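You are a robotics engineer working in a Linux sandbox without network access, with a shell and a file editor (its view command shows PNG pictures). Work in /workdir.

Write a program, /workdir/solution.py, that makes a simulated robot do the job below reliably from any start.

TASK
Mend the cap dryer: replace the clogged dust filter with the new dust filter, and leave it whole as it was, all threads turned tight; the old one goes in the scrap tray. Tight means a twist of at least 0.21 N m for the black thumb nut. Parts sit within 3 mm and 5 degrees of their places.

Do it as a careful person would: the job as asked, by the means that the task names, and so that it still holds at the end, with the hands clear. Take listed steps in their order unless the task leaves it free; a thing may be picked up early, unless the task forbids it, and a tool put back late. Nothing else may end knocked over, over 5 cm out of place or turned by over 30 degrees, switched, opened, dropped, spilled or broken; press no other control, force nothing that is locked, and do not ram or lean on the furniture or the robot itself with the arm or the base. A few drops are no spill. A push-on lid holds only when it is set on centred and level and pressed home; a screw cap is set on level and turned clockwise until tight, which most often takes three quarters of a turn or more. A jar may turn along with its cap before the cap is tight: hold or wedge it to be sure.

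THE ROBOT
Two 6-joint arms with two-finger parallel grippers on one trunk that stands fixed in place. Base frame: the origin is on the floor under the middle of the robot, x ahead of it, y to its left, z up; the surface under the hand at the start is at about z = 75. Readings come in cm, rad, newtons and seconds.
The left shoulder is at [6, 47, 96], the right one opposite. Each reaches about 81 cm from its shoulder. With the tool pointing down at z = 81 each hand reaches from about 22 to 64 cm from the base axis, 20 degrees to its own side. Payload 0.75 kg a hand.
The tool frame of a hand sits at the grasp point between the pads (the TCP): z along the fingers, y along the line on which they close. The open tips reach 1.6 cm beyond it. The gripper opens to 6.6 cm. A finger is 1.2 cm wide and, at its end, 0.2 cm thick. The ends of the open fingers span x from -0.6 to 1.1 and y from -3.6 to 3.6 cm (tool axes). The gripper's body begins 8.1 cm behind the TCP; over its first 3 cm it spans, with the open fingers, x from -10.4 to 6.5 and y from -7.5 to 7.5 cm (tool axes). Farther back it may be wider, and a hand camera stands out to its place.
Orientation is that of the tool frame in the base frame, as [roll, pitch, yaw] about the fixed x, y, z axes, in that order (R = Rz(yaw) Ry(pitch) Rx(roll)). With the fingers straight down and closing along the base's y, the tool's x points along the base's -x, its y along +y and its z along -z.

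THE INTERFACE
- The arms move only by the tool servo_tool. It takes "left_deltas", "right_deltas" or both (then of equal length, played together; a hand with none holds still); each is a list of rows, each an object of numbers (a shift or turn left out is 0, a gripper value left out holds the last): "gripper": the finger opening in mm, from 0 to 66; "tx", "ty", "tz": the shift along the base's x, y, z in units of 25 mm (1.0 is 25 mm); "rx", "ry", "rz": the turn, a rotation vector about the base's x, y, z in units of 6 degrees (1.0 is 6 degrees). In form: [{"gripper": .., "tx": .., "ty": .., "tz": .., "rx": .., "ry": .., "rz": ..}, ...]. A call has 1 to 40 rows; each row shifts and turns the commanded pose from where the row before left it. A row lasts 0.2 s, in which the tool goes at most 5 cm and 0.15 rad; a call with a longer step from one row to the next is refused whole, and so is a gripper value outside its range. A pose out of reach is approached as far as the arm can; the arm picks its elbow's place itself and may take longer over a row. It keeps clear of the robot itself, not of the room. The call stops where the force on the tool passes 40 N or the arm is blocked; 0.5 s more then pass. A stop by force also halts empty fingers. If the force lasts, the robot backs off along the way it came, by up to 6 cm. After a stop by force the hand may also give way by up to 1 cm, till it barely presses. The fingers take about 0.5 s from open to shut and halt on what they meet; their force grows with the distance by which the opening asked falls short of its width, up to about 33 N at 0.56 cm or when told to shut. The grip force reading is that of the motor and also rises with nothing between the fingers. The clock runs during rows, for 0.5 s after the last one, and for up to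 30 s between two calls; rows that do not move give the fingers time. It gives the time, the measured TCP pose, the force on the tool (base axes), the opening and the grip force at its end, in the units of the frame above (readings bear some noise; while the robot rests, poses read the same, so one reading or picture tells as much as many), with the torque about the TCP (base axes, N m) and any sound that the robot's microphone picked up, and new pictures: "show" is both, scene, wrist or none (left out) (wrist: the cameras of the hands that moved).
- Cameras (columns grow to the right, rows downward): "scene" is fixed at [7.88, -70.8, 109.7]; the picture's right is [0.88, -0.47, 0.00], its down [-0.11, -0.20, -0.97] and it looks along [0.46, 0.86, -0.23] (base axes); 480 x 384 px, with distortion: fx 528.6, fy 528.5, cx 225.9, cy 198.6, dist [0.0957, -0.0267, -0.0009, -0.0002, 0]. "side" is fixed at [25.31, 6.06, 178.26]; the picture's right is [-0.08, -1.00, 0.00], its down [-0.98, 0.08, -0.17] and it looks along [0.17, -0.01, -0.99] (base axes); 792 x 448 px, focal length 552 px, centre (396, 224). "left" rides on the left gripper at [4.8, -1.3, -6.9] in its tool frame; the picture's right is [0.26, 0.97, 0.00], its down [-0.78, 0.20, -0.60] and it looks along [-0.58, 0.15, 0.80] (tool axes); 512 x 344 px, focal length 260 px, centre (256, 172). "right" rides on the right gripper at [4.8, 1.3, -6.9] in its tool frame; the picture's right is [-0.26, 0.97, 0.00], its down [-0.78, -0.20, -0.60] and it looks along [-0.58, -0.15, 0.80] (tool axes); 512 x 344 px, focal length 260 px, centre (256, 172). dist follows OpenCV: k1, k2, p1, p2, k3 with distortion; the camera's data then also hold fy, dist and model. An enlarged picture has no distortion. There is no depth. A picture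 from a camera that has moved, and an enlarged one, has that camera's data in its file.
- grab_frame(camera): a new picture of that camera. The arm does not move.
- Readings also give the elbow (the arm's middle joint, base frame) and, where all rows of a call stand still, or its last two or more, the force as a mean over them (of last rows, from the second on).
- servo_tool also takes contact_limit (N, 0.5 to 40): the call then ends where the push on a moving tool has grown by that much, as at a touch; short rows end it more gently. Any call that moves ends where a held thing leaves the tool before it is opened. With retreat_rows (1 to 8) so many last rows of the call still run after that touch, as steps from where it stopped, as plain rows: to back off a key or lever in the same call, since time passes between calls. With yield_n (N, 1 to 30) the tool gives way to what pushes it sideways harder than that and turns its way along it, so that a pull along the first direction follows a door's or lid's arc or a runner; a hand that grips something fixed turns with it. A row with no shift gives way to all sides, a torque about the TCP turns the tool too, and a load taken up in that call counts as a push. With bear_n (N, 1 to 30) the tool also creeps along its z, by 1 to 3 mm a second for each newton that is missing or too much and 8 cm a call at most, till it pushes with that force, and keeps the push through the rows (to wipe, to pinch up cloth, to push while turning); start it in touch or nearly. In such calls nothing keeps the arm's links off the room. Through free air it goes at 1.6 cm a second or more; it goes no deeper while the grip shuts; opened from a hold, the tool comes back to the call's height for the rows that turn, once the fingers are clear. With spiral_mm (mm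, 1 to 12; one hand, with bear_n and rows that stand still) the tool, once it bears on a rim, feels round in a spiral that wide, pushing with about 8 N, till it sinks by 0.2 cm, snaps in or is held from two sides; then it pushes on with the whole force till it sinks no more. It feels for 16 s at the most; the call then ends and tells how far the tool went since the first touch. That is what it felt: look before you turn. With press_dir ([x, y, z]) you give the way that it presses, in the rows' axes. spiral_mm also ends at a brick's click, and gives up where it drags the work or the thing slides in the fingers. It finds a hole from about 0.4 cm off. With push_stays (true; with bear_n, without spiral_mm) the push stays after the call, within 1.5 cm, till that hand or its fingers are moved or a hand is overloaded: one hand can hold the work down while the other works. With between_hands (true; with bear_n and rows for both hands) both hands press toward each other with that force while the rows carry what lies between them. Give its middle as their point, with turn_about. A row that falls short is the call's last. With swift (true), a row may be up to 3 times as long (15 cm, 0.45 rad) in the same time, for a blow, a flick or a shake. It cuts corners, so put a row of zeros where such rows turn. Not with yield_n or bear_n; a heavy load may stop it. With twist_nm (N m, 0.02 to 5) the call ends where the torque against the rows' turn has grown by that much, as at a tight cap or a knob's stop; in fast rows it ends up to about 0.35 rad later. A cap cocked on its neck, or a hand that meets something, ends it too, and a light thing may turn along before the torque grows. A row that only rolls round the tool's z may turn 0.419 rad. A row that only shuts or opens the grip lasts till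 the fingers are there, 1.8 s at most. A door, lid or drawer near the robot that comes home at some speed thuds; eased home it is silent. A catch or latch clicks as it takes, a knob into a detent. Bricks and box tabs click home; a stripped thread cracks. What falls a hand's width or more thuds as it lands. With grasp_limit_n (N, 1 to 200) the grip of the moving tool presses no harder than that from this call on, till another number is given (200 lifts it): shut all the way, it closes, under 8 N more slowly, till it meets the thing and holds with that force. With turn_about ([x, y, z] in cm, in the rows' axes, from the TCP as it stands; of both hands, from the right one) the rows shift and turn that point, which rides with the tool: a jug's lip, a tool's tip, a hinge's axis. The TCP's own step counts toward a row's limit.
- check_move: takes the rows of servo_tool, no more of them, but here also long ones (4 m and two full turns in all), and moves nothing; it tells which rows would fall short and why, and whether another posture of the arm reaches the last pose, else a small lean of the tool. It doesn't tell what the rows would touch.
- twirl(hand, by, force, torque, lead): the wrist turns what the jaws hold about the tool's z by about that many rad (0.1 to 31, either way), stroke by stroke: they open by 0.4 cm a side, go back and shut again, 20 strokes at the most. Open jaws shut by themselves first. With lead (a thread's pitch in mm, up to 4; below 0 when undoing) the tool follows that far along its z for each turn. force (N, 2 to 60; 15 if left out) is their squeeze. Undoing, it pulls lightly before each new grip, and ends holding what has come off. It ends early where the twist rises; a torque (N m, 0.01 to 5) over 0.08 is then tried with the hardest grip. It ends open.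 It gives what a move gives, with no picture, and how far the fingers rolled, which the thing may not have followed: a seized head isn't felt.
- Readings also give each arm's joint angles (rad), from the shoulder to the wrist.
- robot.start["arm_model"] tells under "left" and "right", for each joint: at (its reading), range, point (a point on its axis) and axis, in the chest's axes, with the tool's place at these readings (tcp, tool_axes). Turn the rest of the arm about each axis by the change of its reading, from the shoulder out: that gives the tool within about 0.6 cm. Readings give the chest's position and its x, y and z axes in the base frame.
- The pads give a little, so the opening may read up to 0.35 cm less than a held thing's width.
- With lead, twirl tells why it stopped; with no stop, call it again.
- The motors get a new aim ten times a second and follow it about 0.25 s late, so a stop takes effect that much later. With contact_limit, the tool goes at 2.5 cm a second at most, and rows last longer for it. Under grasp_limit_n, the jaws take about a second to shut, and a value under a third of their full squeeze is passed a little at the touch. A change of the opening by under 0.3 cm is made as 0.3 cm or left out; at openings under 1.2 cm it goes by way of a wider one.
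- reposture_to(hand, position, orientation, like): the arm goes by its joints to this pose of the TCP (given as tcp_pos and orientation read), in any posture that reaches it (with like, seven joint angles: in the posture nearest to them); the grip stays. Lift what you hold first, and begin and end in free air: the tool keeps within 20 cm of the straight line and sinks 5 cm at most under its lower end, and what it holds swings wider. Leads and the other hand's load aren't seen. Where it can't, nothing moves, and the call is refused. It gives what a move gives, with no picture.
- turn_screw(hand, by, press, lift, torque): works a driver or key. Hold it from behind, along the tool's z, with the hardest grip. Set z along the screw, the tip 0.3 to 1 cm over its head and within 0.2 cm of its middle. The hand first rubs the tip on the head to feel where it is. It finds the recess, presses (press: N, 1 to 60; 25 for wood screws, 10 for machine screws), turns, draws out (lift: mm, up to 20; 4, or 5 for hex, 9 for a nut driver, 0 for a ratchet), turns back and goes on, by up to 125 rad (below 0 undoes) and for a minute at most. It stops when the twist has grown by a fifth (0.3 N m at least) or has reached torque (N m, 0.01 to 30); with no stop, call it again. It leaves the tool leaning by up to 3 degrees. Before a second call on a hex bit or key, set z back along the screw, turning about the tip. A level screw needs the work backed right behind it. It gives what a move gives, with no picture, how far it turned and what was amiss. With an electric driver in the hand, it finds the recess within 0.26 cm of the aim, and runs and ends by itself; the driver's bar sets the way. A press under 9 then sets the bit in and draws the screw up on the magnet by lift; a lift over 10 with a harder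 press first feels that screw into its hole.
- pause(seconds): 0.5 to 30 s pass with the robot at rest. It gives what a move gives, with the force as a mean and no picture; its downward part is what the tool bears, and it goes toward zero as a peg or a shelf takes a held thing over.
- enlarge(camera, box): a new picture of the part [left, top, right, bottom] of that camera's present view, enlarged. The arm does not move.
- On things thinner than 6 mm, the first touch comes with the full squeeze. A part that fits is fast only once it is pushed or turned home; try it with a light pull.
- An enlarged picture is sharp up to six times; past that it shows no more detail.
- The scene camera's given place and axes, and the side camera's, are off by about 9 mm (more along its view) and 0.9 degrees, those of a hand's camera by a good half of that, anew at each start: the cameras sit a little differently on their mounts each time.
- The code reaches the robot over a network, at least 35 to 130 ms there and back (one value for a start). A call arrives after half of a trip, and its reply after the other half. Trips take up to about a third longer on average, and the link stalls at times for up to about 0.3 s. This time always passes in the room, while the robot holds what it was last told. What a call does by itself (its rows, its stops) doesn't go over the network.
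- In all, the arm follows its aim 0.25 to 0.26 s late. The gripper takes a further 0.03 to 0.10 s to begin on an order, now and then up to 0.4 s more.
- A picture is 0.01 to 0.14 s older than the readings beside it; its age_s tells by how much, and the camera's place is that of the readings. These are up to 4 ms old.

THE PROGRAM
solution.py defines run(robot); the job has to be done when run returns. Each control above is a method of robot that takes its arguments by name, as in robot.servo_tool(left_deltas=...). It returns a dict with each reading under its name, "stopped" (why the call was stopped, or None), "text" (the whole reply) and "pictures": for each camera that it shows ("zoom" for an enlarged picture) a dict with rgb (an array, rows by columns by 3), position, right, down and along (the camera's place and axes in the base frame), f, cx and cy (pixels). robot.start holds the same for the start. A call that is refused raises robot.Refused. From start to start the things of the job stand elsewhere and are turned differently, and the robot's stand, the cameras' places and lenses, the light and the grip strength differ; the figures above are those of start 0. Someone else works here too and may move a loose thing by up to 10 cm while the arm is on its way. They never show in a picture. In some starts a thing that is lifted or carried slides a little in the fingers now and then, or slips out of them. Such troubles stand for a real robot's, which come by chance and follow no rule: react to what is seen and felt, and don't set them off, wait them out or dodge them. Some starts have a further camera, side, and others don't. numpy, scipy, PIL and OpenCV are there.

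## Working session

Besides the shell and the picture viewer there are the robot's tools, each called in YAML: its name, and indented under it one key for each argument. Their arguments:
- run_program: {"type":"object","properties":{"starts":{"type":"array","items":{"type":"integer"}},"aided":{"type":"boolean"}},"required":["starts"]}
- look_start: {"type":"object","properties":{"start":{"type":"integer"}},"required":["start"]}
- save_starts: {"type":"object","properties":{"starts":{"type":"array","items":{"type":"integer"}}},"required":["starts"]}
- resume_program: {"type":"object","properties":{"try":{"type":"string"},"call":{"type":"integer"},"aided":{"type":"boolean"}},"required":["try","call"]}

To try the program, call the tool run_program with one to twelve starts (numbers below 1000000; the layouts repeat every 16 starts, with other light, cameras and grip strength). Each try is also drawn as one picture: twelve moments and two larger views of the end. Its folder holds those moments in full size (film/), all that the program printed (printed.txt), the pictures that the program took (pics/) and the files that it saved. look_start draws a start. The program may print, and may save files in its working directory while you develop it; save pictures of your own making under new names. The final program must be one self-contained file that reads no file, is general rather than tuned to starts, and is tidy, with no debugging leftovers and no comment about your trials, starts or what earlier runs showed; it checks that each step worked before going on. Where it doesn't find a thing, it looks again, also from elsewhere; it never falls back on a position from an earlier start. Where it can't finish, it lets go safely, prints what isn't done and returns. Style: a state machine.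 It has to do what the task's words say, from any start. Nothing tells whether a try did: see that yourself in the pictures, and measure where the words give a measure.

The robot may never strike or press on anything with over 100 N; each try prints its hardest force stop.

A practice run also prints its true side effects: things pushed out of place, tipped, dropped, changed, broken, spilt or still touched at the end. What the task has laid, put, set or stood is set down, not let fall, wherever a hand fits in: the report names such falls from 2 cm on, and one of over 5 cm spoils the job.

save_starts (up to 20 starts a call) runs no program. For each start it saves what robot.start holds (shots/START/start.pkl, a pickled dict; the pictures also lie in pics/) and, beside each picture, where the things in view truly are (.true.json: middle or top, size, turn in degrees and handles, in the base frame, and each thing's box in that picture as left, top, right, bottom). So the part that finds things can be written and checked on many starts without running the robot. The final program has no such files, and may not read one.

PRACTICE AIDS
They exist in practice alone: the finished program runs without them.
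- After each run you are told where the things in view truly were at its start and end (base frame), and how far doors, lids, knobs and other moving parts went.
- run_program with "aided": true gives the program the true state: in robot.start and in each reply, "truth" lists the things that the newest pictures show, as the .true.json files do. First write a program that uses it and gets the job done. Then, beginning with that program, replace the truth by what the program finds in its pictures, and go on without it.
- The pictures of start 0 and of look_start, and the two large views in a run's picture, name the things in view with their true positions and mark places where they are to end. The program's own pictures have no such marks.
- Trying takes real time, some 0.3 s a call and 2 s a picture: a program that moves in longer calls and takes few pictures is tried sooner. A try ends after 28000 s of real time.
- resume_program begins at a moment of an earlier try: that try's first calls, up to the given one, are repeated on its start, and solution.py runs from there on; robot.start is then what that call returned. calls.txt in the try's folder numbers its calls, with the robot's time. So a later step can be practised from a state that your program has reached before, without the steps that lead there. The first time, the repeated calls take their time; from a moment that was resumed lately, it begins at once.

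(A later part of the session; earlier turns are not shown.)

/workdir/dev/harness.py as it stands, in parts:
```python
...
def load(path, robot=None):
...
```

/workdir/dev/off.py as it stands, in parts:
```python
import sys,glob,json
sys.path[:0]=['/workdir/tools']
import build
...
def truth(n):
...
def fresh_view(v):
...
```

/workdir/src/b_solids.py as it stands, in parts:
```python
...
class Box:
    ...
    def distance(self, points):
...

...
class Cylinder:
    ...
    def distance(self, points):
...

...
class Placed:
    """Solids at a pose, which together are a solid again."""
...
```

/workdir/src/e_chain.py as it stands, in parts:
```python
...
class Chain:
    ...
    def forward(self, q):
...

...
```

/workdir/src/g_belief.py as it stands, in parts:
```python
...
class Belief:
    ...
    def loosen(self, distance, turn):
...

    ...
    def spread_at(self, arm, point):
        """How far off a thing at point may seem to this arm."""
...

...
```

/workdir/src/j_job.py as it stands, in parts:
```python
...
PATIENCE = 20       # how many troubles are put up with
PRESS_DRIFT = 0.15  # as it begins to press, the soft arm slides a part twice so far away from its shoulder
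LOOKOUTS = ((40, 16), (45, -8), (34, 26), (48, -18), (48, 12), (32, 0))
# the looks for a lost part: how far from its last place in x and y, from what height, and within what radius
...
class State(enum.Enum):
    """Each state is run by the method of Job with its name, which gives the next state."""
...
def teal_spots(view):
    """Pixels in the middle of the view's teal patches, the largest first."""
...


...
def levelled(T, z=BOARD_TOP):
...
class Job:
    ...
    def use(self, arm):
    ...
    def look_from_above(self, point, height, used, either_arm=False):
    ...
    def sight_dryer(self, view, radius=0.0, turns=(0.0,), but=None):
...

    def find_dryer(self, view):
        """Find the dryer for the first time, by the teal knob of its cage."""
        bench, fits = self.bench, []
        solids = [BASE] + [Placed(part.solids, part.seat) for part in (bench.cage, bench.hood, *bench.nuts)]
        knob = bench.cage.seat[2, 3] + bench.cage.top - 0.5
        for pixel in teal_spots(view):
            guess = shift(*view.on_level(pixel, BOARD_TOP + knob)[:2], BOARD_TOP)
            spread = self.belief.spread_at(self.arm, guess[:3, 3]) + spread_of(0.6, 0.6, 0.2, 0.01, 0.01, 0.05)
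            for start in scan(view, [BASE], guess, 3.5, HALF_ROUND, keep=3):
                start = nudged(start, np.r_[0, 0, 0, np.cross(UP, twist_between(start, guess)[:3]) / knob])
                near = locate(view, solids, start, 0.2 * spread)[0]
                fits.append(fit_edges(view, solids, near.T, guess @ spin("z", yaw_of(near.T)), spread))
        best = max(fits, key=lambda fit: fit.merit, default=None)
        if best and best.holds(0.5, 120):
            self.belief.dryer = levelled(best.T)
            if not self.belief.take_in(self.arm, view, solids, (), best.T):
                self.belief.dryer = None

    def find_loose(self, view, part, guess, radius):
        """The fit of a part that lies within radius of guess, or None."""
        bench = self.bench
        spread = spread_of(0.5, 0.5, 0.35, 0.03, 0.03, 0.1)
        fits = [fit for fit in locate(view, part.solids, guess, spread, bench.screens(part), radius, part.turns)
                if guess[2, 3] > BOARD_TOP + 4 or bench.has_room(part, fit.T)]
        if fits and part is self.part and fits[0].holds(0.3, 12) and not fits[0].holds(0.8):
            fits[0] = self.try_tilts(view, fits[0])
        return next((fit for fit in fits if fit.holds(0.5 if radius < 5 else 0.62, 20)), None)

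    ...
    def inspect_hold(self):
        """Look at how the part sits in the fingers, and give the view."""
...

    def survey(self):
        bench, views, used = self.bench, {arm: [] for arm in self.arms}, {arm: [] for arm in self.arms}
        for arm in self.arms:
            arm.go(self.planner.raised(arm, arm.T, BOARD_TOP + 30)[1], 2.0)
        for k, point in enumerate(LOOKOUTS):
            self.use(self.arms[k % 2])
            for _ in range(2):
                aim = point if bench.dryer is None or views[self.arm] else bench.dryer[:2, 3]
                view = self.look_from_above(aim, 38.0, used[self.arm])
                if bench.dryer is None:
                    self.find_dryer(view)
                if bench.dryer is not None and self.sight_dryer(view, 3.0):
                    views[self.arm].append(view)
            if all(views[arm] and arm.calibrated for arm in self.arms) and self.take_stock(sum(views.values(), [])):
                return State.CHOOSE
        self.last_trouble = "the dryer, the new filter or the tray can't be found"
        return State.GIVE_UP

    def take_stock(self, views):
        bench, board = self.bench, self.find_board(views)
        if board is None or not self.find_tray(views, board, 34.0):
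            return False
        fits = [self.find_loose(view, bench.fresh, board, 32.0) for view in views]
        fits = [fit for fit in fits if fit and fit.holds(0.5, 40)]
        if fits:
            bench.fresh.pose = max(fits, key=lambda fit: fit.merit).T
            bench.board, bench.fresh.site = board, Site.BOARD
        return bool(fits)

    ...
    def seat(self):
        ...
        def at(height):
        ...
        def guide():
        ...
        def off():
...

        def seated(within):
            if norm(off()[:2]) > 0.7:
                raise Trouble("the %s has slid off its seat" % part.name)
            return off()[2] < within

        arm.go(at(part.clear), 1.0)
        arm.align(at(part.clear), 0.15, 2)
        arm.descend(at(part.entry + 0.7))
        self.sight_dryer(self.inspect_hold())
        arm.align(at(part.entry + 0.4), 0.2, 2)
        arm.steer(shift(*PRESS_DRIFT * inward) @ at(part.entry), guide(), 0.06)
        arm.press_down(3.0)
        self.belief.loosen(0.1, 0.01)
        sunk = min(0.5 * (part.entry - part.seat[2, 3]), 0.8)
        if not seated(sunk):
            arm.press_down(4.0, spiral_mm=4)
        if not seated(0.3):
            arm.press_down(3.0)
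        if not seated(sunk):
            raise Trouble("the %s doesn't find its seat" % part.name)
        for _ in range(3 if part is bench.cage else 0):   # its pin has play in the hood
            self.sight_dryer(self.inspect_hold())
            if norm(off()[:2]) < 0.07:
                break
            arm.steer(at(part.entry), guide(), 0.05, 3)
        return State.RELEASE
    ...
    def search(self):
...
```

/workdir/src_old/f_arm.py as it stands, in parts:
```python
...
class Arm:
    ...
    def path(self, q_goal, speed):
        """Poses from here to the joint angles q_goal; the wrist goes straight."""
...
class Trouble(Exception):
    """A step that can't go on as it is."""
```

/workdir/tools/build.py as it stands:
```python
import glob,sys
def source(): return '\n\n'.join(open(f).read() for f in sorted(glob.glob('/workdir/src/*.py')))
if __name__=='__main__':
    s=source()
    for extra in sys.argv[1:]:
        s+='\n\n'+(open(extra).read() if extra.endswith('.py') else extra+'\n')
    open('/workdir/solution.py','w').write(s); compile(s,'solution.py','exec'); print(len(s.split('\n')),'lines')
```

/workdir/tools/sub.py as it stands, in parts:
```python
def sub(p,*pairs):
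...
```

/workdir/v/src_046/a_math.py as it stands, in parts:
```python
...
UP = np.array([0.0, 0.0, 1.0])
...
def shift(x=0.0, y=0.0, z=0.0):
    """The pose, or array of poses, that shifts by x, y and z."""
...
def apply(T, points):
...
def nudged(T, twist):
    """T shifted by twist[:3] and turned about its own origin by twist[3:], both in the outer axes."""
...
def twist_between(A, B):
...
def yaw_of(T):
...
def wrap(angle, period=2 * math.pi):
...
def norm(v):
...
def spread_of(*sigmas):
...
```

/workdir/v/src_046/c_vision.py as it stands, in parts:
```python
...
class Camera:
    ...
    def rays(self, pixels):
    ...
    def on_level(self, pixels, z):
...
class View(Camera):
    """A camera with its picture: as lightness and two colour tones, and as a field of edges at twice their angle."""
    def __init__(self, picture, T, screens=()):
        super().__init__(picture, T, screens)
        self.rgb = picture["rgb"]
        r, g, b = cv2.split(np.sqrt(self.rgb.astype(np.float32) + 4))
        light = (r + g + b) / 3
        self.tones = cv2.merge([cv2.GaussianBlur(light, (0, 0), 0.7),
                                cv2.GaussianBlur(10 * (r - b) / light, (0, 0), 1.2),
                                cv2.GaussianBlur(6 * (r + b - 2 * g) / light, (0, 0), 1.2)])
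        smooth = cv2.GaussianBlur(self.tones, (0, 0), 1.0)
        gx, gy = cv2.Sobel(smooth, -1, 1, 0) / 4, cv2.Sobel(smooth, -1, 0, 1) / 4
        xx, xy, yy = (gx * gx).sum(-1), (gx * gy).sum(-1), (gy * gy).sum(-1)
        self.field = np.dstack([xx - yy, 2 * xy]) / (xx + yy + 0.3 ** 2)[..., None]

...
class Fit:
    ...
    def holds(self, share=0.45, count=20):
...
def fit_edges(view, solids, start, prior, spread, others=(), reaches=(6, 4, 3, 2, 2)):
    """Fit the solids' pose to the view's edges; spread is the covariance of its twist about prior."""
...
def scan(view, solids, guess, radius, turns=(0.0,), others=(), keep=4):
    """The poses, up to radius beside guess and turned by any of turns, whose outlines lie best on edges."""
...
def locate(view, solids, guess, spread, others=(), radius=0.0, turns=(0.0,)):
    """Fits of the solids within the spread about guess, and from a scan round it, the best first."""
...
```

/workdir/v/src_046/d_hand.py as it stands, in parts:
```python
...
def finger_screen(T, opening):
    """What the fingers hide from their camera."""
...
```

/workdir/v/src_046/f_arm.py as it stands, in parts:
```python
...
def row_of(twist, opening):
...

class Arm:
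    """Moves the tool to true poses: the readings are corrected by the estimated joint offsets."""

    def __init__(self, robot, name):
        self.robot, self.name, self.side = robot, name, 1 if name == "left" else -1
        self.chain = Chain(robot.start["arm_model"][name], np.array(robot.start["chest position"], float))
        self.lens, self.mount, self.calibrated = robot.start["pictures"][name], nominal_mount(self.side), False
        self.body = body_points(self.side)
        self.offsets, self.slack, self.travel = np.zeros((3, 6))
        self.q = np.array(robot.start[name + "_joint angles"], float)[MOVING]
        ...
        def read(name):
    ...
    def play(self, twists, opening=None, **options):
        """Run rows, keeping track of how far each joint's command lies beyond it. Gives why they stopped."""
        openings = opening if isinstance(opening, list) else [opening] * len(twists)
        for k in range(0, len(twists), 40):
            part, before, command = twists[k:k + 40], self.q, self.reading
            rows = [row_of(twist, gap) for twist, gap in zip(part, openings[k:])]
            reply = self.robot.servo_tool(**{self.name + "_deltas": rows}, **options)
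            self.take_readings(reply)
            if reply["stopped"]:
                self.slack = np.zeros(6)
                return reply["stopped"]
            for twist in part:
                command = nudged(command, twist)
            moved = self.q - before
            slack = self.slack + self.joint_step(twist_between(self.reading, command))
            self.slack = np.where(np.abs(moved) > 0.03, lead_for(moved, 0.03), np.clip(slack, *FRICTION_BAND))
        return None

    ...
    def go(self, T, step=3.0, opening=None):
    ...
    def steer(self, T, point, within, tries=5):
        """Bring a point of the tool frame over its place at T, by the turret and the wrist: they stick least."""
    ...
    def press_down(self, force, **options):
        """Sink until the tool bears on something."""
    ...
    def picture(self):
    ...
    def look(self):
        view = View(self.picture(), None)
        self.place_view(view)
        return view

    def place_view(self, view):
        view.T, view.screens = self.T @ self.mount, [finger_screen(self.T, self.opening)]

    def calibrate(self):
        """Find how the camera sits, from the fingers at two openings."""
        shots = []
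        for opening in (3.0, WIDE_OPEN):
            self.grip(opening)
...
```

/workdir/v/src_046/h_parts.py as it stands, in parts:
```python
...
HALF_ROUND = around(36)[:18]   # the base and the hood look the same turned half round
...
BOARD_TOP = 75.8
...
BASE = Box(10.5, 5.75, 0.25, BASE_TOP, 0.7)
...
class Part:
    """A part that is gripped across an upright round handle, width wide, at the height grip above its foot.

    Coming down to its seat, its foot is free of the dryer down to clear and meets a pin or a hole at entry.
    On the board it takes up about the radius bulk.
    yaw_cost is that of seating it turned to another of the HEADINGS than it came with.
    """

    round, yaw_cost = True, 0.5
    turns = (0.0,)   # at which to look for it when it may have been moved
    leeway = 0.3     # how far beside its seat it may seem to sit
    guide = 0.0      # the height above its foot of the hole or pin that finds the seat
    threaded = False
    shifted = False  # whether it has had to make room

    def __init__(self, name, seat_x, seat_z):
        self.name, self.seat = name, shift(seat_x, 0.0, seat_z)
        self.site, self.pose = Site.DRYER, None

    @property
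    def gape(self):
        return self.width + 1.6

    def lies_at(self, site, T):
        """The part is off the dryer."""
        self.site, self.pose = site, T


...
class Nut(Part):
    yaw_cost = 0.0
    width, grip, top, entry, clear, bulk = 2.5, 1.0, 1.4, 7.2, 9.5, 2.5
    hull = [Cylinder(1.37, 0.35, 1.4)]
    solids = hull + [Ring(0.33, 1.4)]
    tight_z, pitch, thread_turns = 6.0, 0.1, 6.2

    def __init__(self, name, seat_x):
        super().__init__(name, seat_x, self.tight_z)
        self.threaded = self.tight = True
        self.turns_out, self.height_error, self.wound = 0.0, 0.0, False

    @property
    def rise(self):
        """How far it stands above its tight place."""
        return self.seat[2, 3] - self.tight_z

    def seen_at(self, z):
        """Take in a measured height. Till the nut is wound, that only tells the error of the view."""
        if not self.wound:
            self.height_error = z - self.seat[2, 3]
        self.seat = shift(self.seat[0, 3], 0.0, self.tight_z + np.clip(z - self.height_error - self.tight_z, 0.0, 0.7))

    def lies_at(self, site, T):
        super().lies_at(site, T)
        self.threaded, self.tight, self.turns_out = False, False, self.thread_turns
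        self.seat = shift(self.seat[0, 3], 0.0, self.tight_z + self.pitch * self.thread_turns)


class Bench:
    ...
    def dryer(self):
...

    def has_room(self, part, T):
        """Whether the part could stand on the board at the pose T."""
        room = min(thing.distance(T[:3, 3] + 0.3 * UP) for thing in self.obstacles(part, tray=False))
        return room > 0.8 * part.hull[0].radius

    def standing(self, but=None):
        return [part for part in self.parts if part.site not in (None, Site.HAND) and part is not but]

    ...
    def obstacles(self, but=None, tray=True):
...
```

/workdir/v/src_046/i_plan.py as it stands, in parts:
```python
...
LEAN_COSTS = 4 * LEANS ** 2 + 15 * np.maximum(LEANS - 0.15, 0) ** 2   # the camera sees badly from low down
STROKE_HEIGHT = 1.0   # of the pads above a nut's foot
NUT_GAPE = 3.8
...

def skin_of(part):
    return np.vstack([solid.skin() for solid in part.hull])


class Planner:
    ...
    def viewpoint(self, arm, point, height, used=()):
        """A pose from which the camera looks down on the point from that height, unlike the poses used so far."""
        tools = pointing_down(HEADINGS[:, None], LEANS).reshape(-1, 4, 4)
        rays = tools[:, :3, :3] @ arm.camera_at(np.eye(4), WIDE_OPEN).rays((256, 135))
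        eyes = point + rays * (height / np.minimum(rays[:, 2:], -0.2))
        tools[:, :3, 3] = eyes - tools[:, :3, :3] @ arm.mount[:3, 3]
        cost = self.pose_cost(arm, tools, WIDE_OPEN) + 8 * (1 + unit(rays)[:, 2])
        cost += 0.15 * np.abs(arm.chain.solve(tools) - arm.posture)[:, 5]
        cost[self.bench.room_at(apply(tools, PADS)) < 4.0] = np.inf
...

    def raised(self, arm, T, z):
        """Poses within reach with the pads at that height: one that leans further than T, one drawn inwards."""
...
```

```bash
cd /workdir && cat > /tmp/e1.py <<'EOF'
import sys; sys.path.insert(0,'/workdir/tools')
from sub import sub
sub('src/f_arm.py',
("class Arm:\n", '''def pieces(twist):
    """The twist in steps that are short enough for a row; a mere roll may be longer."""
    count = math.ceil(max(norm(twist[:3]) / 4.5, norm(twist[3:]) / (0.145 if twist[:3].any() else 0.41), 1.0))
    return [twist / count] * count


class Arm:
'''),
('''        for k in range(0, len(twists), 40):
            part, before, command = twists[k:k + 40], self.q, self.reading
            rows = [row_of(twist, gap) for twist, gap in zip(part, openings[k:])]
''','''        steps = [(piece, gap) for twist, gap in zip(twists, openings) for piece in pieces(twist)]
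        for k in range(0, len(steps), 40):
            part, before, command = steps[k:k + 40], self.q, self.reading
            rows = [row_of(twist, gap) for twist, gap in part]
'''),
("            for twist in part:\n","            for twist, _ in part:\n"),
('''        view = View(self.picture(), None)
        self.place_view(view)
        return view

    def place_view(self, view):
        view.T, view.screens = self.T @ self.mount, [finger_screen(self.T, self.opening)]
''','''        view = View(self.picture(), None)
        view.taken_at = self.q, self.opening
        self.place_view(view)
        return view

    def place_view(self, view):
        """Give the view the camera's pose by what is now known of the offsets."""
        q, opening = view.taken_at
        T = self.chain.forward(q + self.offsets)
        view.T, view.screens = T @ self.mount, [finger_screen(T, opening)]
'''))
sub('src/c_vision.py',
("        self.rgb = picture[\"rgb\"]\n","        self.rgb, self.taken_at = picture[\"rgb\"], None\n"))
sub('src/h_parts.py',
("    guide = 0.0      #","    drift = 0.15     # as it begins to press, the soft arm slides the part twice so far away from its shoulder\n    guide = 0.0      #"),
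("    yaw_cost = 0.0\n    width, grip, top, entry, clear, bulk = 2.5","    yaw_cost, drift = 0.0, 0.25\n    width, grip, top, entry, clear, bulk = 2.5"),
(('''    def has_room(self, part, T):''','''    def standing('''),'''    def could_lie(self, part, T):
        """Whether the part could lie at the pose T: over the dryer, or on a free place of the board."""
        if T[2, 3] > BOARD_TOP + 4:
            return (np.abs(apply(inv(self.dryer), T[:3, 3])[:2]) < BASE.half[:2] + 1.0).all()
        room = min(thing.distance(T[:3, 3] + 0.3 * UP) for thing in self.obstacles(part, tray=False))
        return room > 0.8 * part.hull[0].radius

'''))
sub('src/j_job.py',
("PRESS_DRIFT = 0.15  # as it begins to press, the soft arm slides a part twice so far away from its shoulder\n",""),
(('''    def find_dryer(self, view):''','''        best = max(fits, key=lambda fit: fit.merit, default=None)'''),
'''    def find_dryer(self, view):
        """Find the dryer for the first time, by its base and by the teal knob of its cage."""
        bench, fits = self.bench, []
        solids = [BASE] + [Placed(part.solids, part.seat) for part in (bench.cage, bench.hood, *bench.nuts)]
        knob = bench.cage.seat[2, 3] + bench.cage.top - 0.5
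        starts = scan(view, [BASE], shift(*view.on_level(AIM_PIXEL, BOARD_TOP)), 22.0, HALF_ROUND, keep=5)
        for pixel in teal_spots(view):
            guess = shift(*view.on_level(pixel, BOARD_TOP + knob)[:2], BOARD_TOP)
            starts += [nudged(start, np.r_[0, 0, 0, np.cross(UP, twist_between(start, guess)[:3]) / knob])
                       for start in scan(view, [BASE], guess, 3.5, HALF_ROUND, keep=3)]
        for start in starts:
            spread = self.belief.spread_at(self.arm, start[:3, 3]) + spread_of(0.6, 0.6, 0.2, 0.01, 0.01, 0.05)
            near = locate(view, solids, start, spread_of(0.3, 0.3, 0.4, 0.04, 0.04, 0.05))[0]
            fits.append(fit_edges(view, solids, near.T, levelled(near.T), spread))
'''),
("                if guess[2, 3] > BOARD_TOP + 4 or bench.has_room(part, fit.T)]","                if bench.could_lie(part, fit.T)]"),
("        return next((fit for fit in fits if fit.holds(0.5 if radius < 5 else 0.62, 20)), None)",
 "        return next((fit for fit in fits if fit.holds(0.5) and (radius < 5 or fit.share > 0.62 and fit.merit > 13)), None)"),
(('''    def survey(self):''','''        self.last_trouble = "the dryer, the new'''),
'''    def survey(self):
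        """Look about till both hands have seen the dryer, and the board, the tray and the new filter are found."""
        bench, views, used, sighted = self.bench, {}, {arm: [] for arm in self.arms}, set()
        for arm in self.arms:
            arm.go(self.planner.raised(arm, arm.T, BOARD_TOP + 30)[1], 2.0)
        for k, point in enumerate(LOOKOUTS * 2):
            self.use(self.arms[k % 2])
            for _ in range(2):
                aim = point if bench.dryer is None or self.arm in sighted else bench.dryer[:2, 3]
                view = self.look_from_above(aim, 38.0, used[self.arm])
                views[view] = self.arm
                if bench.dryer is None:
                    self.find_dryer(view)
                if bench.dryer is not None and self.sight_dryer(view, 3.0) and self.arm.calibrated:
                    sighted.add(self.arm)
            for view, arm in views.items():
                arm.place_view(view)
            if len(sighted) == 2 and self.take_stock(views):
                return State.CHOOSE
'''),
('''        fits = [self.find_loose(view, bench.fresh, board, 32.0) for view in views]
        fits = [fit for fit in fits if fit and fit.holds(0.5, 40)]
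''','''        fits = list(filter(None, (self.find_loose(view, bench.fresh, board, 32.0) for view in views)))
'''),
("        arm.steer(shift(*PRESS_DRIFT * inward) @ at(part.entry), guide(), 0.06)","        arm.steer(shift(*part.drift * inward) @ at(part.entry), guide(), 0.06)"),
('''        if not seated(sunk):
            arm.press_down(4.0, spiral_mm=4)
        if not seated(0.3):
''','''        if isinstance(part, Nut):   # its height tells too little: it is on its stud if it sinks or can't slide
            before = seen_off()
            arm.press_down(4.0, spiral_mm=4)
            moved = seen_off() - before
            if moved[2] > -0.2 and norm(moved[:2]) > 0.3:
                raise Trouble("the %s slides about on its stud" % part.name)
        elif not seated(sunk):
            arm.press_down(4.0, spiral_mm=4)
        if not seated(0.3):
'''),
('''        def seated(within):
''','''        def seen_off():
            self.belief.loosen(0.1, 0.01)
            self.sight_dryer(self.inspect_hold())
            return off()

        def seated(within):
'''),
('''            self.sight_dryer(self.inspect_hold())
            if norm(off()[:2]) < 0.07:
''','''            if norm(seen_off()[:2]) < 0.07:
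'''))
sub('src/i_plan.py',
("rays((256, 135))","rays(AIM_PIXEL)"),
("STROKE_HEIGHT = 1.0 ","AIM_PIXEL = (256, 135)   # the middle of what the fingers leave free of a picture\nSTROKE_HEIGHT = 1.0 "))
EOF
python3 /tmp/e1.py && sed -n 1,12p src/i_plan.py && grep -n "class Box" -A12 src/b_solids.py && awk 'length>120{print FILENAME": "FNR}' src/*.py
```

```text
# ---------------------------------------------------------------- planning

LEANS = np.radians(np.arange(-35, 36, 5))
LEAN_COSTS = 4 * LEANS ** 2 + 15 * np.maximum(LEANS - 0.15, 0) ** 2   # the camera sees badly from low down
AIM_PIXEL = (256, 135)   # the middle of what the fingers leave free of a picture
STROKE_HEIGHT = 1.0   # of the pads above a nut's foot
NUT_GAPE = 3.8
CROWDED = 9.0         # the cost of having to make room
HEADROOM = 14.5       # above this over the board, no loose part can be in the way
SWEEP = 0.8           # of one stroke; it turns the eight-sided nut on by one side


47:class Box:
48-    """An upright box with rounded edges; with top_only, just the edges of its top show."""
49-
50-    def __init__(self, half_x, half_y, bottom, top, radius=0.0, x=0.0, y=0.0, top_only=False):
51-        self.middle = np.array([x, y, (bottom + top) / 2])
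52-        self.half = np.array([half_x, half_y, (top - bottom) / 2])
53-        self.radius, self.top_only = radius, top_only
54-
55-    def outline(self, eye, step):
56-        eye, core, rows, axes = eye - self.middle, self.half - self.radius, [], np.eye(3)
57-        for k, i, j in ((0, 1, 2), (1, 0, 2), (2, 0, 1)):
58-            for si, sj in ((-1, -1), (-1, 1), (1, -1), (1, 1)):
59-                if self.top_only and (k == 2 or sj < 0):
src/j_job.py: 131
```

```bash
cd /workdir && cat > /tmp/e2.py <<'EOF'
import sys; sys.path.insert(0,'/workdir/tools')
from sub import sub
sub('src/j_job.py',
("        return next((fit for fit in fits if fit.holds(0.5) and (radius < 5 or fit.share > 0.62 and fit.merit > 13)), None)",
 "        share, merit = (0.5, 0.0) if radius < 5 else (0.62, 13.0)\n        return next((fit for fit in fits if fit.holds(share) and fit.merit > merit), None)"),
("""            self.belief.loosen(0.1, 0.01)
            self.sight_dryer(self.inspect_hold())
""","""            self.belief.loosen(0.15, 0.015)
            self.sight_dryer(self.inspect_hold())
"""))
sub('src/i_plan.py',
(("AIM_PIXEL = (256","\n\ndef skin_of"),'''AIM_PIXEL = (256, 135)   # the middle of what the fingers leave free of a picture
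STROKE_HEIGHT = 1.0      # of the pads above a nut's foot
NUT_GAPE = 3.8
CROWDED = 9.0            # the cost of having to make room
HEADROOM = 14.5          # above this over the board, no loose part can be in the way
SWEEP = 0.8              # of one stroke; it turns the eight-sided nut on by one side
'''))
EOF
python3 /tmp/e2.py && cat > /tmp/f1.py <<'EOF'
exec(open('/workdir/dev/off.py').read())
import re, multiprocessing as mp
cv2.setNumThreads(1)
def first_views(run):
    out=[]
    end=[int(l.split()[0]) for l in open(run+'/log.txt') if re.match(r'\d+ t=',l)]
    if len(end)<2 or end[0]!=0: return []
    for f in sorted(glob.glob(run+'/v*.pkl')):
        if int(f[-8:-4])<=end[1]: out.append(f)
    return out
def work(f):
    v,j=load(f)
    if j.belief.dryer is not None: return None
    v=fresh_view(v); v.taken_at=j.arm.q,j.arm.opening; n=int(re.search(r'start(\d+)',f)[1]); tr=truth(n)['dryer']
    t=time.process_time(); j.find_dryer(v); D=j.belief.dryer
    return f[14:], 'none' if D is None else 'err %.1f %.0f'%(norm((D-tr)[:2,3]),np.degrees(wrap(yaw_of(D)-yaw_of(tr),math.pi))), '%.1fs'%(time.process_time()-t)
fs=[f for r in sorted(glob.glob('/workdir/runs/04[0136]_*')) for f in first_views(r)]
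with mp.Pool(2) as p:
    for r in p.imap(work,fs):
        if r: print(*r,flush=True)
EOF
OMP_NUM_THREADS=1 OPENBLAS_NUM_THREADS=1 timeout 550 python3 /tmp/f1.py
```

```text
040_start104/v0012.pkl none 9.4s
040_start104/v0015.pkl err 0.4 0 13.7s
040_start108/v0012.pkl err 0.5 2 11.8s
040_start110/v0012.pkl none 8.0s
040_start110/v0015.pkl err 0.7 -3 10.8s
040_start98/v0012.pkl err 0.0 2 11.8s
041_start112/v0012.pkl err 0.3 1 12.7s
041_start115/v0012.pkl none 9.1s
041_start115/v0015.pkl none 9.7s
041_start115/v0025.pkl err 0.6 1 13.3s
041_start116/v0012.pkl err 0.1 -0 14.3s
041_start117/v0012.pkl err 0.1 -2 13.2s
043_start119/v0012.pkl err 0.3 -0 13.8s
043_start121/v0012.pkl err 0.4 -2 14.0s
043_start127/v0012.pkl err 0.3 0 10.4s
043_start127/v0015.pkl err 0.3 -1 13.5s
043_start129/v0012.pkl err 0.5 -2 13.0s
043_start134/v0012.pkl err 0.2 -1 9.3s
043_start134/v0015.pkl err 0.4 -0 11.3s
043_start139/v0012.pkl err 0.4 -1 14.1s
046_start144/v0012.pkl err 0.2 1 13.5s
046_start146/v0012.pkl err 0.0 2 12.3s
046_start150/v0012.pkl err 0.2 -1 9.9s
046_start150/v0015.pkl err 0.4 -1 9.4s
046_start150/v0025.pkl none 10.8s
046_start150/v0029.pkl none 9.9s
046_start150/v0033.pkl none 9.5s
046_start150/v0036.pkl err 0.5 -1 9.1s
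046_start150/v0040.pkl none 9.8s
046_start150/v0043.pkl none 10.3s
046_start150/v0047.pkl err 0.3 -0 12.3s
046_start154/v0012.pkl err 0.5 -0 9.5s
046_start154/v0015.pkl err 1.8 -4 10.8s
046_start155/v0012.pkl err 0.4 -1 11.9s
046_start157/v0012.pkl err 0.5 1 9.8s
046_start157/v0015.pkl err 0.7 3 12.4s
```

```bash
cd /workdir && python3 tools/build.py dev/harness.py "STOP=lambda j: j.troubles>12" && rm -rf v/src_047 && cp -r src v/src_047
```

```text
2394 lines
```

run_program:
  starts: [166,162,161,163,164,168]

```text
start 166: the program ran to its end; ended at 2719 s after 1543 calls; force stops 0; side effects: none; picture: runs/047_start166/film.png
truly, at the start (base frame, cm): dryer base middle [49.4, 9.4, 81.5], turned -95.0 degrees; dust filter middle [42.6, 28.6, 77.0], turned 171.0 degrees; air hood middle [49.4, 9.4, 88.0], turned -95.0 degrees; dome cage middle [49.4, 9.4, 93.1], turned -95.0 degrees; black thumb nut middle [50.0, 17.5, 82.5], turned -95.0 degrees; black thumb nut middle [48.7, 1.2, 82.5], turned -95.0 degrees; dryer scrap top [50.9, -20.0, 76.2], turned -91.0 degrees; cap dryer board middle [41.4, 4.7, 75.4], turned -91.0 degrees; scrap tray middle [50.9, -20.0, 77.0], turned -91.0 degrees
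truly, at the end (base frame, cm): dryer base middle [49.8, 8.9, 81.5], turned -94.0 degrees; dust filter middle [49.9, 8.9, 82.5], turned -103.0 degrees; air hood middle [49.8, 8.8, 88.0], turned -94.0 degrees; dome cage middle [49.8, 8.7, 93.1], turned -94.0 degrees; black thumb nut middle [50.5, 17.1, 82.5], turned -147.0 degrees; black thumb nut middle [49.2, 0.7, 82.5], turned -170.0 degrees; clogged dust filter middle [53.5, -18.9, 77.4], turned -136.0 degrees; dryer scrap top [53.5, -18.2, 76.2], turned -90.0 degrees; box lid middle [56.3, 50.8, 85.0], turned -88.0 degrees; baseball cap middle [59.4, 50.4, 82.4], its own corners [[46.5, 58.4, 78.8], [46.5, 44.1, 77.7], [67.3, 43.0, 81.0], [67.0, 56.6, 83.2]], 71% lying open; cap brush middle [50.9, -42.8, 76.6], turned -62.0 degrees; baseball cap middle [57.2, 51.4, 79.9], its own corners [[42.3, 58.0, 76.5], [43.3, 43.0, 76.3], [64.3, 43.8, 76.5], [70.0, 60.7, 81.2]], 68% lying open; storage box middle [56.3, 50.8, 80.0], turned -88.0 degrees
truly, parts that move: lint roller roll turns from 0 (shut) to 360 (open) degrees: 0 at the start, 0 to 0 on the way, 0 at the end
826 t=1491 real=1419 RECOVER second thumb nut !!!!!! the second thumb nut isn't where it was
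    wrench () 0.05200153566746538
    wrench () 0.08431268105701346
    wrench () 0.10090681615977726
    wrench () 0.08384065990179936
    wrench () 0.3749509182880628
    wrench () 0.3786356936863835
    wrench () 0.0
    wrench () 0.045249048335194095
    wrench () 0.09902451105825702
    wrench () 0.04881034240363963
    wrench () 0.0
    wrench () 0.04578687512447102
    wrench () 0.061884029807721064
    wrench () 0.10169146618290728
    wrench () 0.2609667715046817
    wrench () 0.2929321511326153
    wrench () 0.3019546656521708
1542 t=2710 real=2635 FINISH  
The new dust filter is in, the dryer is whole with both nuts tight, and the old filter is in the tray.

start 162: the program ran to its end; ended at 2792 s after 1506 calls; force stops 1, the hardest at 40 N; side effects: none; picture: runs/047_start162/film.png
truly, at the start (base frame, cm): dryer base middle [48.3, 7.7, 81.5], turned -88.0 degrees; dust filter middle [34.9, 30.7, 77.0], turned 142.0 degrees; air hood middle [48.3, 7.7, 88.0], turned -88.0 degrees; dome cage middle [48.3, 7.7, 93.1], turned -88.0 degrees; black thumb nut middle [48.0, 15.9, 82.5], turned -88.0 degrees; black thumb nut middle [48.6, -0.5, 82.5], turned -88.0 degrees; dryer scrap top [51.2, -14.7, 76.2], turned -91.0 degrees; scrap tray middle [51.2, -14.7, 77.0], turned -91.0 degrees; cap dryer board middle [41.5, 9.9, 75.4], turned -91.0 degrees; cap brush middle [50.9, -32.8, 76.6], turned -62.0 degrees; cap dryer leaflet middle [73.5, 21.7, 88.3], turned -87.0 degrees
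truly, at the end (base frame, cm): dryer base middle [49.5, 7.3, 81.5], turned -90.0 degrees; dust filter middle [49.5, 7.2, 82.5], turned -129.0 degrees; air hood middle [49.5, 7.1, 88.0], turned -90.0 degrees; dome cage middle [49.5, 7.2, 93.1], turned -90.0 degrees; black thumb nut middle [49.4, 15.5, 82.5], turned 64.0 degrees; black thumb nut middle [49.5, -0.9, 82.5], turned -148.0 degrees; clogged dust filter middle [54.4, -13.8, 77.4], turned 167.0 degrees; dryer scrap top [54.2, -13.1, 76.2], turned -89.0 degrees; box lid middle [56.3, 60.8, 85.0], turned -88.0 degrees; lint roller roll middle [52.2, -50.7, 77.6], turned to 0.0 degrees (shut 0.0, open 360.0); cap brush middle [50.9, -32.8, 76.6], turned -62.0 degrees; lint roller middle [51.5, -55.8, 77.6], turned 82.0 degrees; baseball cap middle [59.4, 60.5, 82.4], its own corners [[46.5, 68.4, 78.8], [46.5, 54.1, 77.7], [67.3, 53.0, 81.0], [67.0, 66.6, 83.2]], 71% lying open
truly, parts that move: lint roller roll turns from 0 (shut) to 360 (open) degrees: 0 at the start, 0 to 0 on the way, 0 at the end; spray bottle trigger turns from 0 (shut) to 20 (open) degrees: -0 at the start, -0 to -0 on the way, -0 at the end
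560 t=1099 real=1211 RECOVER second thumb nut !!!!!! stopped in row 2 (left hand): the force on the tool passed its limit at 40 N (the readings are from after the stop); the commanded pose is now the 
    wrench () 0.02297249428876802
    wrench () 0.047103014767128554
    wrench () 0.2322312701210075
    wrench () 0.4305462235956057
    wrench () 0.3872492433602065
1300 t=2432 real=2428 RECOVER first thumb nut !!!!!! the first thumb nut doesn't show on its stud
    wrench () 0.0635427700601073
    wrench () 0.4142830683892107
    wrench () 0.3633197813092267
1505 t=2784 real=2746 FINISH  
The new dust filter is in, the dryer is whole with both nuts tight, and the old filter is in the tray.

start 161: the program ran to its end; ended at 1618 s after 785 calls; force stops 0; side effects: none; picture: runs/047_start161/film.png
truly, at the start (base frame, cm): dryer base middle [45.5, 12.4, 81.5], turned -84.0 degrees; dust filter middle [31.6, 27.0, 77.0], turned -139.0 degrees; air hood middle [45.5, 12.4, 88.0], turned -84.0 degrees; dome cage middle [45.5, 12.4, 93.1], turned -84.0 degrees; black thumb nut middle [44.7, 20.6, 82.5], turned -84.0 degrees; black thumb nut middle [46.3, 4.2, 82.5], turned -84.0 degrees; dryer scrap top [50.3, -24.3, 76.2], turned -90.0 degrees; cap dryer board middle [40.1, 0.1, 75.4], turned -90.0 degrees; scrap tray middle [50.3, -24.3, 77.0], turned -90.0 degrees; cap dryer leaflet middle [73.0, -7.7, 88.3], turned -85.0 degrees; box lid middle [56.3, 50.8, 85.0], turned -88.0 degrees
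truly, at the end (base frame, cm): dryer base middle [45.3, 12.8, 81.5], turned -84.0 degrees; dust filter middle [29.4, 26.4, 77.0], turned -109.0 degrees; filter guard middle [39.9, 27.8, 76.6], turned 119.0 degrees; air hood middle [40.4, -6.7, 82.5], turned 0.0 degrees; dome cage middle [29.7, 6.9, 79.7], turned -15.0 degrees; black thumb nut middle [26.6, 19.0, 76.5], turned 65.0 degrees; black thumb nut middle [34.1, 18.9, 76.5], turned -66.0 degrees; clogged dust filter middle [45.3, 12.8, 82.5], turned -84.0 degrees; dryer scrap top [50.4, -24.2, 76.2], turned -89.0 degrees; cap dryer board middle [40.2, 0.2, 75.4], turned -89.0 degrees; scrap tray middle [50.4, -24.2, 77.0], turned -89.0 degrees; cap dryer leaflet middle [73.0, -7.7, 88.3], turned -85.0 degrees; cap brush middle [50.9, -42.8, 76.6], turned -62.0 degrees
689 t=1342 real=1256 RECOVER clogged dust filter !!!!!! no arm can move the clogged dust filter
697 t=1360 real=1272 RECOVER clogged dust filter !!!!!! no arm can move the clogged dust filter
705 t=1380 real=1291 RECOVER clogged dust filter !!!!!! no arm can move the clogged dust filter
713 t=1400 real=1310 RECOVER clogged dust filter !!!!!! no arm can move the clogged dust filter
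721 t=1419 real=1330 RECOVER clogged dust filter !!!!!! no arm can move the clogged dust filter
729 t=1442 real=1365 RECOVER clogged dust filter !!!!!! no arm can move the clogged dust filter
737 t=1468 real=1397 RECOVER clogged dust filter !!!!!! no arm can move the clogged dust filter
745 t=1493 real=1429 RECOVER clogged dust filter !!!!!! no arm can move the clogged dust filter
753 t=1519 real=1461 RECOVER clogged dust filter !!!!!! no arm can move the clogged dust filter
761 t=1541 real=1486 RECOVER clogged dust filter !!!!!! no arm can move the clogged dust filter
769 t=1567 real=1514 RECOVER clogged dust filter !!!!!! no arm can move the clogged dust filter
777 t=1593 real=1546 RECOVER clogged dust filter !!!!!! no arm can move the clogged dust filter
785 t=1618 real=1574 RECOVER clogged dust filter !!!!!! no arm can move the clogged dust filter
785 t=1618 real=1574 MAKE_ROOM clogged dust filter 
785 t=1618 real=1574 RECOVER clogged dust filter !!!!!! no arm can move the clogged dust filter

start 163: the program ran to its end; ended at 308 s after 107 calls; force stops 0; side effects: none; picture: runs/047_start163/film.png
truly, at the start (base frame, cm): dryer base middle [36.7, -8.9, 81.5], turned -98.0 degrees; dust filter middle [36.0, 21.9, 77.0], turned 78.0 degrees; air hood middle [36.7, -8.9, 88.0], turned -98.0 degrees; dome cage middle [36.7, -8.9, 93.1], turned -98.0 degrees; black thumb nut middle [37.8, -0.8, 82.5], turned -98.0 degrees; black thumb nut middle [35.5, -17.0, 82.5], turned -98.0 degrees; dryer scrap top [53.5, -27.2, 76.2], turned -89.0 degrees; cap dryer board middle [43.1, -2.8, 75.4], turned -89.0 degrees; scrap tray middle [53.5, -27.2, 77.0], turned -89.0 degrees; cap brush middle [50.9, -47.8, 76.6], turned -62.0 degrees
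truly, at the end (base frame, cm): dryer base middle [36.7, -8.9, 81.5], turned -98.0 degrees; dust filter middle [36.0, 21.9, 77.0], turned 78.0 degrees; air hood middle [36.7, -8.9, 88.0], turned -98.0 degrees; dome cage middle [36.7, -8.9, 93.1], turned -98.0 degrees; black thumb nut middle [37.8, -0.8, 82.5], turned -98.0 degrees; black thumb nut middle [35.5, -17.0, 82.5], turned -98.0 degrees; dryer scrap top [53.5, -27.2, 76.2], turned -89.0 degrees; box lid middle [56.3, 45.8, 85.0], turned -88.0 degrees; baseball cap middle [59.4, 45.5, 82.4], its own corners [[46.5, 53.4, 78.8], [46.5, 39.1, 77.7], [67.3, 38.0, 81.0], [67.0, 51.6, 83.2]], 71% lying open; cap brush middle [50.9, -47.8, 76.6], turned -62.0 degrees; baseball cap middle [57.2, 46.4, 79.9], its own corners [[42.3, 53.0, 76.5], [43.3, 38.0, 76.3], [64.3, 38.8, 76.5], [70.0, 55.7, 81.2]], 68% lying open; storage box middle [56.3, 45.8, 80.0], turned -88.0 degrees; scrap tray middle [53.5, -27.2, 77.0], turned -89.0 degrees
104 t=293 real=292 GIVE_UP dome cage !!!!!! the dryer, the new filter or the tray can't be found
104 t=293 real=292 GIVE_UP dome cage !!!!!! the dryer, the new filter or the tray can't be found
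Stopped, because the dryer, the new filter or the tray can't be found. Not done: dome cage to the board; first thumb nut to the board; second thumb nut to the board; air hood to the board; filter guard to the board; charcoal filter to the board; clogged dust filter to the tray; new dust filter to th

start 164: the program ran to its end; ended at 2177 s after 1074 calls; force stops 0; side effects: none; picture: runs/047_start164/film.png
truly, at the start (base frame, cm): dryer base middle [34.0, 10.4, 81.5], turned -103.0 degrees; dust filter middle [29.4, 32.5, 77.0], turned 156.0 degrees; air hood middle [34.0, 10.4, 88.0], turned -103.0 degrees; dome cage middle [34.0, 10.4, 93.1], turned -103.0 degrees; black thumb nut middle [35.9, 18.4, 82.5], turned -103.0 degrees; black thumb nut middle [32.2, 2.4, 82.5], turned -103.0 degrees; dryer scrap top [46.4, -11.9, 76.2], turned -90.0 degrees; box lid middle [51.3, 60.8, 85.0], turned -88.0 degrees; scrap tray middle [46.4, -11.9, 77.0], turned -90.0 degrees; cap dryer board middle [36.6, 12.7, 75.4], turned -90.0 degrees; baseball cap middle [54.4, 60.5, 82.4], its own corners [[41.5, 68.4, 78.8], [41.5, 54.1, 77.7], [62.3, 53.0, 81.0], [62.0, 66.6, 83.2]], 71% lying open; baseball cap middle [52.2, 61.4, 79.9], its own corners [[37.3, 68.0, 76.5], [38.3, 53.0, 76.3], [59.3, 53.8, 76.5], [65.0, 70.7, 81.2]], 68% lying open; storage box middle [51.3, 60.8, 80.0], turned -88.0 degrees; baseball cap middle [51.9, 61.4, 79.6], its own corners [[38.3, 68.6, 75.6], [38.9, 53.2, 75.6], [59.7, 55.3, 76.4], [59.8, 68.9, 76.6]], 70% lying open; cap brush middle [45.9, -32.8, 76.6], turned -62.0 degrees
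truly, at the end (base frame, cm): dryer base middle [33.6, 11.3, 81.5], turned -104.0 degrees; dust filter middle [33.6, 11.4, 82.5], turned -127.0 degrees; air hood middle [33.5, 11.2, 88.0], turned -104.0 degrees; dome cage middle [33.5, 11.3, 93.1], turned -103.0 degrees; black thumb nut middle [35.5, 19.3, 82.5], turned 136.0 degrees; black thumb nut middle [31.6, 3.4, 82.5], turned 68.0 degrees; clogged dust filter middle [46.8, -11.3, 77.4], turned 159.0 degrees; dryer scrap top [46.5, -11.9, 76.2], turned -90.0 degrees; box lid middle [51.3, 60.8, 85.0], turned -88.0 degrees; lint roller roll middle [47.2, -50.7, 77.6], turned to 0.0 degrees (shut 0.0, open 360.0); cap brush middle [45.9, -32.8, 76.6], turned -62.0 degrees; lint roller middle [46.5, -55.8, 77.6], turned 82.0 degrees; baseball cap middle [54.4, 60.5, 82.4], its own corners [[41.5, 68.4, 78.8], [41.5, 54.1, 77.7], [62.3, 53.0, 81.0], [62.0, 66.6, 83.2]], 71% lying open; baseball cap middle [52.2, 61.4, 79.9], its own corners [[37.3, 68.0, 76.5], [38.3, 53.0, 76.3], [59.3, 53.8, 76.5], [65.0, 70.7, 81.2]], 68% lying open; baseball cap middle [51.9, 61.4, 79.6], its own corners [[38.3, 68.6, 75.6], [38.9, 53.2, 75.6], [59.7, 55.3, 76.4], [59.8, 68.9, 76.6]], 70% lying open; storage box middle [51.3, 60.8, 80.0], turned -88.0 degrees
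truly, parts that move: lint roller roll turns from 0 (shut) to 360 (open) degrees: 0 at the start, 0 to 0 on the way, 0 at the end
642 t=1283 real=1198 RECOVER air hood !!!!!! the air hood doesn't find its seat
    wrench () 0.1482750595219956
    wrench () 0.26753486132556287
    wrench () 0.3924580178431414
    wrench () 0.564458040081872
855 t=1725 real=1614 RECOVER first thumb nut !!!!!! the first thumb nut isn't where it was
    wrench () 0.11836884085045349
    wrench () 0.3619189461901472
    wrench () 0.378713983494674
1073 t=2172 real=2046 FINISH  
The new dust filter is in, the dryer is whole with both nuts tight, and the old filter is in the tray.

start 168: the program ran to its end; ended at 2266 s after 1181 calls; force stops 0; side effects: none; picture: runs/047_start168/film.png
truly, at the start (base frame, cm): dryer base middle [31.6, 0.7, 81.5], turned -90.0 degrees; dust filter middle [32.5, 28.5, 77.0], turned -135.0 degrees; air hood middle [31.6, 0.7, 88.0], turned -90.0 degrees; dome cage middle [31.6, 0.7, 93.1], turned -90.0 degrees; black thumb nut middle [31.6, 8.9, 82.5], turned -90.0 degrees; black thumb nut middle [31.5, -7.5, 82.5], turned -90.0 degrees; dryer scrap top [46.9, -16.6, 76.2], turned -91.0 degrees; cap dryer board middle [37.3, 8.1, 75.4], turned -91.0 degrees; scrap tray middle [46.9, -16.6, 77.0], turned -91.0 degrees; cap brush middle [45.9, -37.8, 76.6], turned -62.0 degrees; cap dryer leaflet middle [71.6, 11.1, 88.3], turned -101.0 degrees
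truly, at the end (base frame, cm): dryer base middle [31.5, 0.6, 81.5], turned -88.0 degrees; dust filter middle [31.6, 0.6, 82.5], turned -41.0 degrees; air hood middle [31.5, 0.6, 88.0], turned -88.0 degrees; dome cage middle [31.5, 0.6, 93.1], turned -88.0 degrees; black thumb nut middle [31.3, 8.8, 82.5], turned -151.0 degrees; black thumb nut middle [31.8, -7.6, 82.5], turned -95.0 degrees; clogged dust filter middle [47.1, -16.4, 77.4], turned -123.0 degrees; dryer scrap top [47.3, -16.6, 76.2], turned -91.0 degrees; box lid middle [51.3, 55.8, 85.0], turned -88.0 degrees; cap brush middle [45.9, -37.8, 76.6], turned -62.0 degrees; baseball cap middle [54.4, 55.4, 82.4], its own corners [[41.5, 63.4, 78.8], [41.5, 49.1, 77.7], [62.3, 48.0, 81.0], [62.0, 61.6, 83.2]], 71% lying open; lint roller roll middle [47.2, -55.7, 77.6], turned to 0.0 degrees (shut 0.0, open 360.0); baseball cap middle [52.2, 56.4, 79.9], its own corners [[37.3, 63.0, 76.5], [38.3, 48.0, 76.3], [59.3, 48.8, 76.5], [65.0, 65.7, 81.2]], 68% lying open; baseball cap middle [51.9, 56.4, 79.6], its own corners [[38.3, 63.6, 75.6], [38.9, 48.2, 75.6], [59.7, 50.3, 76.4], [59.8, 63.9, 76.6]], 70% lying open; storage box middle [51.3, 55.8, 80.0], turned -88.0 degrees; lint roller middle [46.5, -60.8, 77.6], turned 82.0 degrees
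truly, parts that move: lint roller roll turns from 0 (shut) to 360 (open) degrees: 0 at the start, 0 to 0 on the way, 0 at the end
    wrench () 0.14101748520479876
    wrench () 0.16996490427989516
    wrench () 0.2037325375102571
    wrench () 0.1418124141577393
    wrench () 0.14219013208563266
    wrench () 0.3126209796340377
    wrench () 0.48598575007832767
    wrench () 0.24266602502313692
    wrench () 0.310609741723203
    wrench () 0.2974077542769602
1180 t=2256 real=2100 FINISH  
The new dust filter is in, the dryer is whole with both nuts tight, and the old filter is in the tray.
```

```bash
cd /workdir; grep -v "find_dryer" runs/047_start163/log.txt | cut -c1-170 | head -90
```

```text
0 t=0 real=0 SURVEY dome cage 
    mount 0.98 [ 0.28 -0.22  0.16] [ 0.7 -0.  -0.3]
    15 sight ok 0.77/164 tool rel [ 2.17 -0.75 -0.45] [1.5 4.3 0.2] dryer [38.11 -9.19 75.83] 83.8 off [-1.4 -0.7  0.7  4.2 -2.1  0.3]
    15 sight ok 0.77/164 tool rel [ 0.02  0.03 -0.05] [-0.1 -0.  -0. ] dryer [37.57 -9.32 75.84] 82.4 off [-1.2 -0.8  1.   3.8 -2.7 -0.9]
    mount 0.91 [ 0.18 -0.52 -0.47] [-0.2  0.2 -0.1]
    25 sight ok 0.70/304 tool rel [-0.59 -1.3   0.15] [-0.6 -0.7 -2.1] dryer [36.94 -9.14 75.85] 81.6 off [-1.  -0.3  0.   0.2  0.1  2.1]
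    30 sight ok 0.74/279 tool rel [ 0.37  0.16 -0.18] [1.1 0.3 0.1] dryer [36.69 -9.23 75.85] 80.9 off [-0.7 -0.3  0.5  0.3  0.3  3.2]
    34 sight ok 0.83/86 tool rel [-0.01 -0.17  0.35] [-0.3 -0.2 -0. ] dryer [36.72 -9.31 75.87] 80.8 off [-0.9 -1.3  1.6  3.3 -3.2 -2.2]
    37 sight FAILED 0.00/0 tool rel [0. 0. 0.] [0. 0. 0.] dryer [36.72 -9.31 75.87] 80.8 off [-0.9 -1.3  1.6  3.3 -3.2 -2.2]
    41 sight ok 0.71/229 tool rel [-0.07  0.1   0.06] [0.1 0.  0.1] dryer [36.73 -9.33 75.87] 80.9 off [-0.8 -0.6  0.8  0.3  0.3  3. ]
    44 sight ok 0.73/167 tool rel [ 0.01 -0.09 -0.  ] [-0.1 -0.1 -0. ] dryer [36.73 -9.31 75.88] 80.9 off [-0.9 -0.6  0.7  0.3  0.2  3.1]
    48 sight ok 0.75/116 tool rel [-0.28  0.09 -0.39] [ 0.7  0.1 -0.3] dryer [36.69 -9.31 75.9 ] 81.0 off [-0.6 -1.   1.7  3.5 -2.9 -2. ]
    53 sight ok 0.74/122 tool rel [ 0.02 -0.09  0.02] [-0.   0.3  0.2] dryer [36.67 -9.3  75.91] 81.0 off [-0.8 -0.9  1.5  3.7 -2.9 -1.9]
    57 sight ok 0.73/270 tool rel [-0.03  0.08  0.07] [-0.  -0.   0.1] dryer [36.67 -9.27 75.92] 80.9 off [-0.7 -0.7  0.7  0.3  0.3  3.1]
    60 sight ok 0.75/320 tool rel [0.06 0.   0.02] [ 0.   0.  -0.1] dryer [36.64 -9.29 75.92] 80.9 off [-0.7 -0.7  0.7  0.3  0.2  3.3]
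    64 sight FAILED 1.00/7 tool rel [0. 0. 0.] [0. 0. 0.] dryer [36.64 -9.29 75.92] 80.9 off [-0.8 -1.   1.5  3.7 -3.  -1.9]
    67 sight ok 1.00/14 tool rel [ 0.08  0.04 -0.11] [ 0.2 -0.3 -0.1] dryer [36.64 -9.3  75.92] 80.9 off [-0.8 -0.9  1.6  3.5 -2.8 -2. ]
    71 sight ok 0.74/308 tool rel [-0.07 -0.07 -0.02] [0.1 0.2 0.1] dryer [36.64 -9.29 75.91] 80.9 off [-0.8 -0.6  0.6  0.3  0.4  3. ]
    74 sight ok 0.71/286 tool rel [-0.08 -0.01 -0.11] [ 0.1  0.1 -0.1] dryer [36.67 -9.26 75.92] 80.9 off [-0.9 -0.6  0.7  0.4  0.4  3. ]
    78 sight ok 0.92/24 tool rel [-0.07 -0.06  0.13] [-0.4  0.2  0.1] dryer [36.67 -9.26 75.93] 80.9 off [-0.8 -1.   1.4  3.5 -2.9 -1.8]
    81 sight ok 0.82/84 tool rel [ 0.04 -0.06  0.22] [-0.2 -0.3 -0.3] dryer [36.68 -9.28 75.92] 80.9 off [-0.8 -1.   1.   3.3 -2.7 -2.3]
    85 sight ok 0.73/227 tool rel [0.06 0.11 0.05] [-0.1  0.  -0. ] dryer [36.68 -9.28 75.92] 80.9 off [-0.7 -0.7  0.8  0.3  0.3  3.2]
    88 sight ok 0.72/235 tool rel [-0.04 -0.11 -0.08] [ 0.   0.1 -0.1] dryer [36.69 -9.26 75.92] 80.9 off [-0.8 -0.5  0.6  0.2  0.4  3.3]
    92 sight ok 0.75/114 tool rel [-0.2   0.11 -0.35] [0.7 0.  0.1] dryer [36.69 -9.27 75.93] 80.9 off [-0.6 -0.7  1.1  3.5 -2.5 -2. ]
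    95 sight ok 0.70/142 tool rel [0.13 0.03 0.1 ] [-0.2 -0.1 -0.2] dryer [36.69 -9.31 75.97] 80.9 off [-0.6 -0.9  1.1  3.2 -2.4 -2.2]
    99 sight ok 0.75/319 tool rel [0.09 0.1  0.15] [-0.1 -0.2  0.1] dryer [36.69 -9.31 75.97] 80.9 off [-0.7 -0.6  0.4  0.2  0.4  3.4]
    104 sight ok 0.73/252 tool rel [-0.05 -0.07  0.05] [0.1 0.3 0.3] dryer [36.69 -9.34 75.95] 80.9 off [-0.8 -0.6  0.4  0.2  0.5  2.8]
104 t=293 real=292 GIVE_UP dome cage !!!!!! the dryer, the new filter or the tray can't be found
Stopped, because the dryer, the new filter or the tray can't be found. Not done: dome cage to the board; first thumb nut to the board; second thumb nut to the board; air 
```

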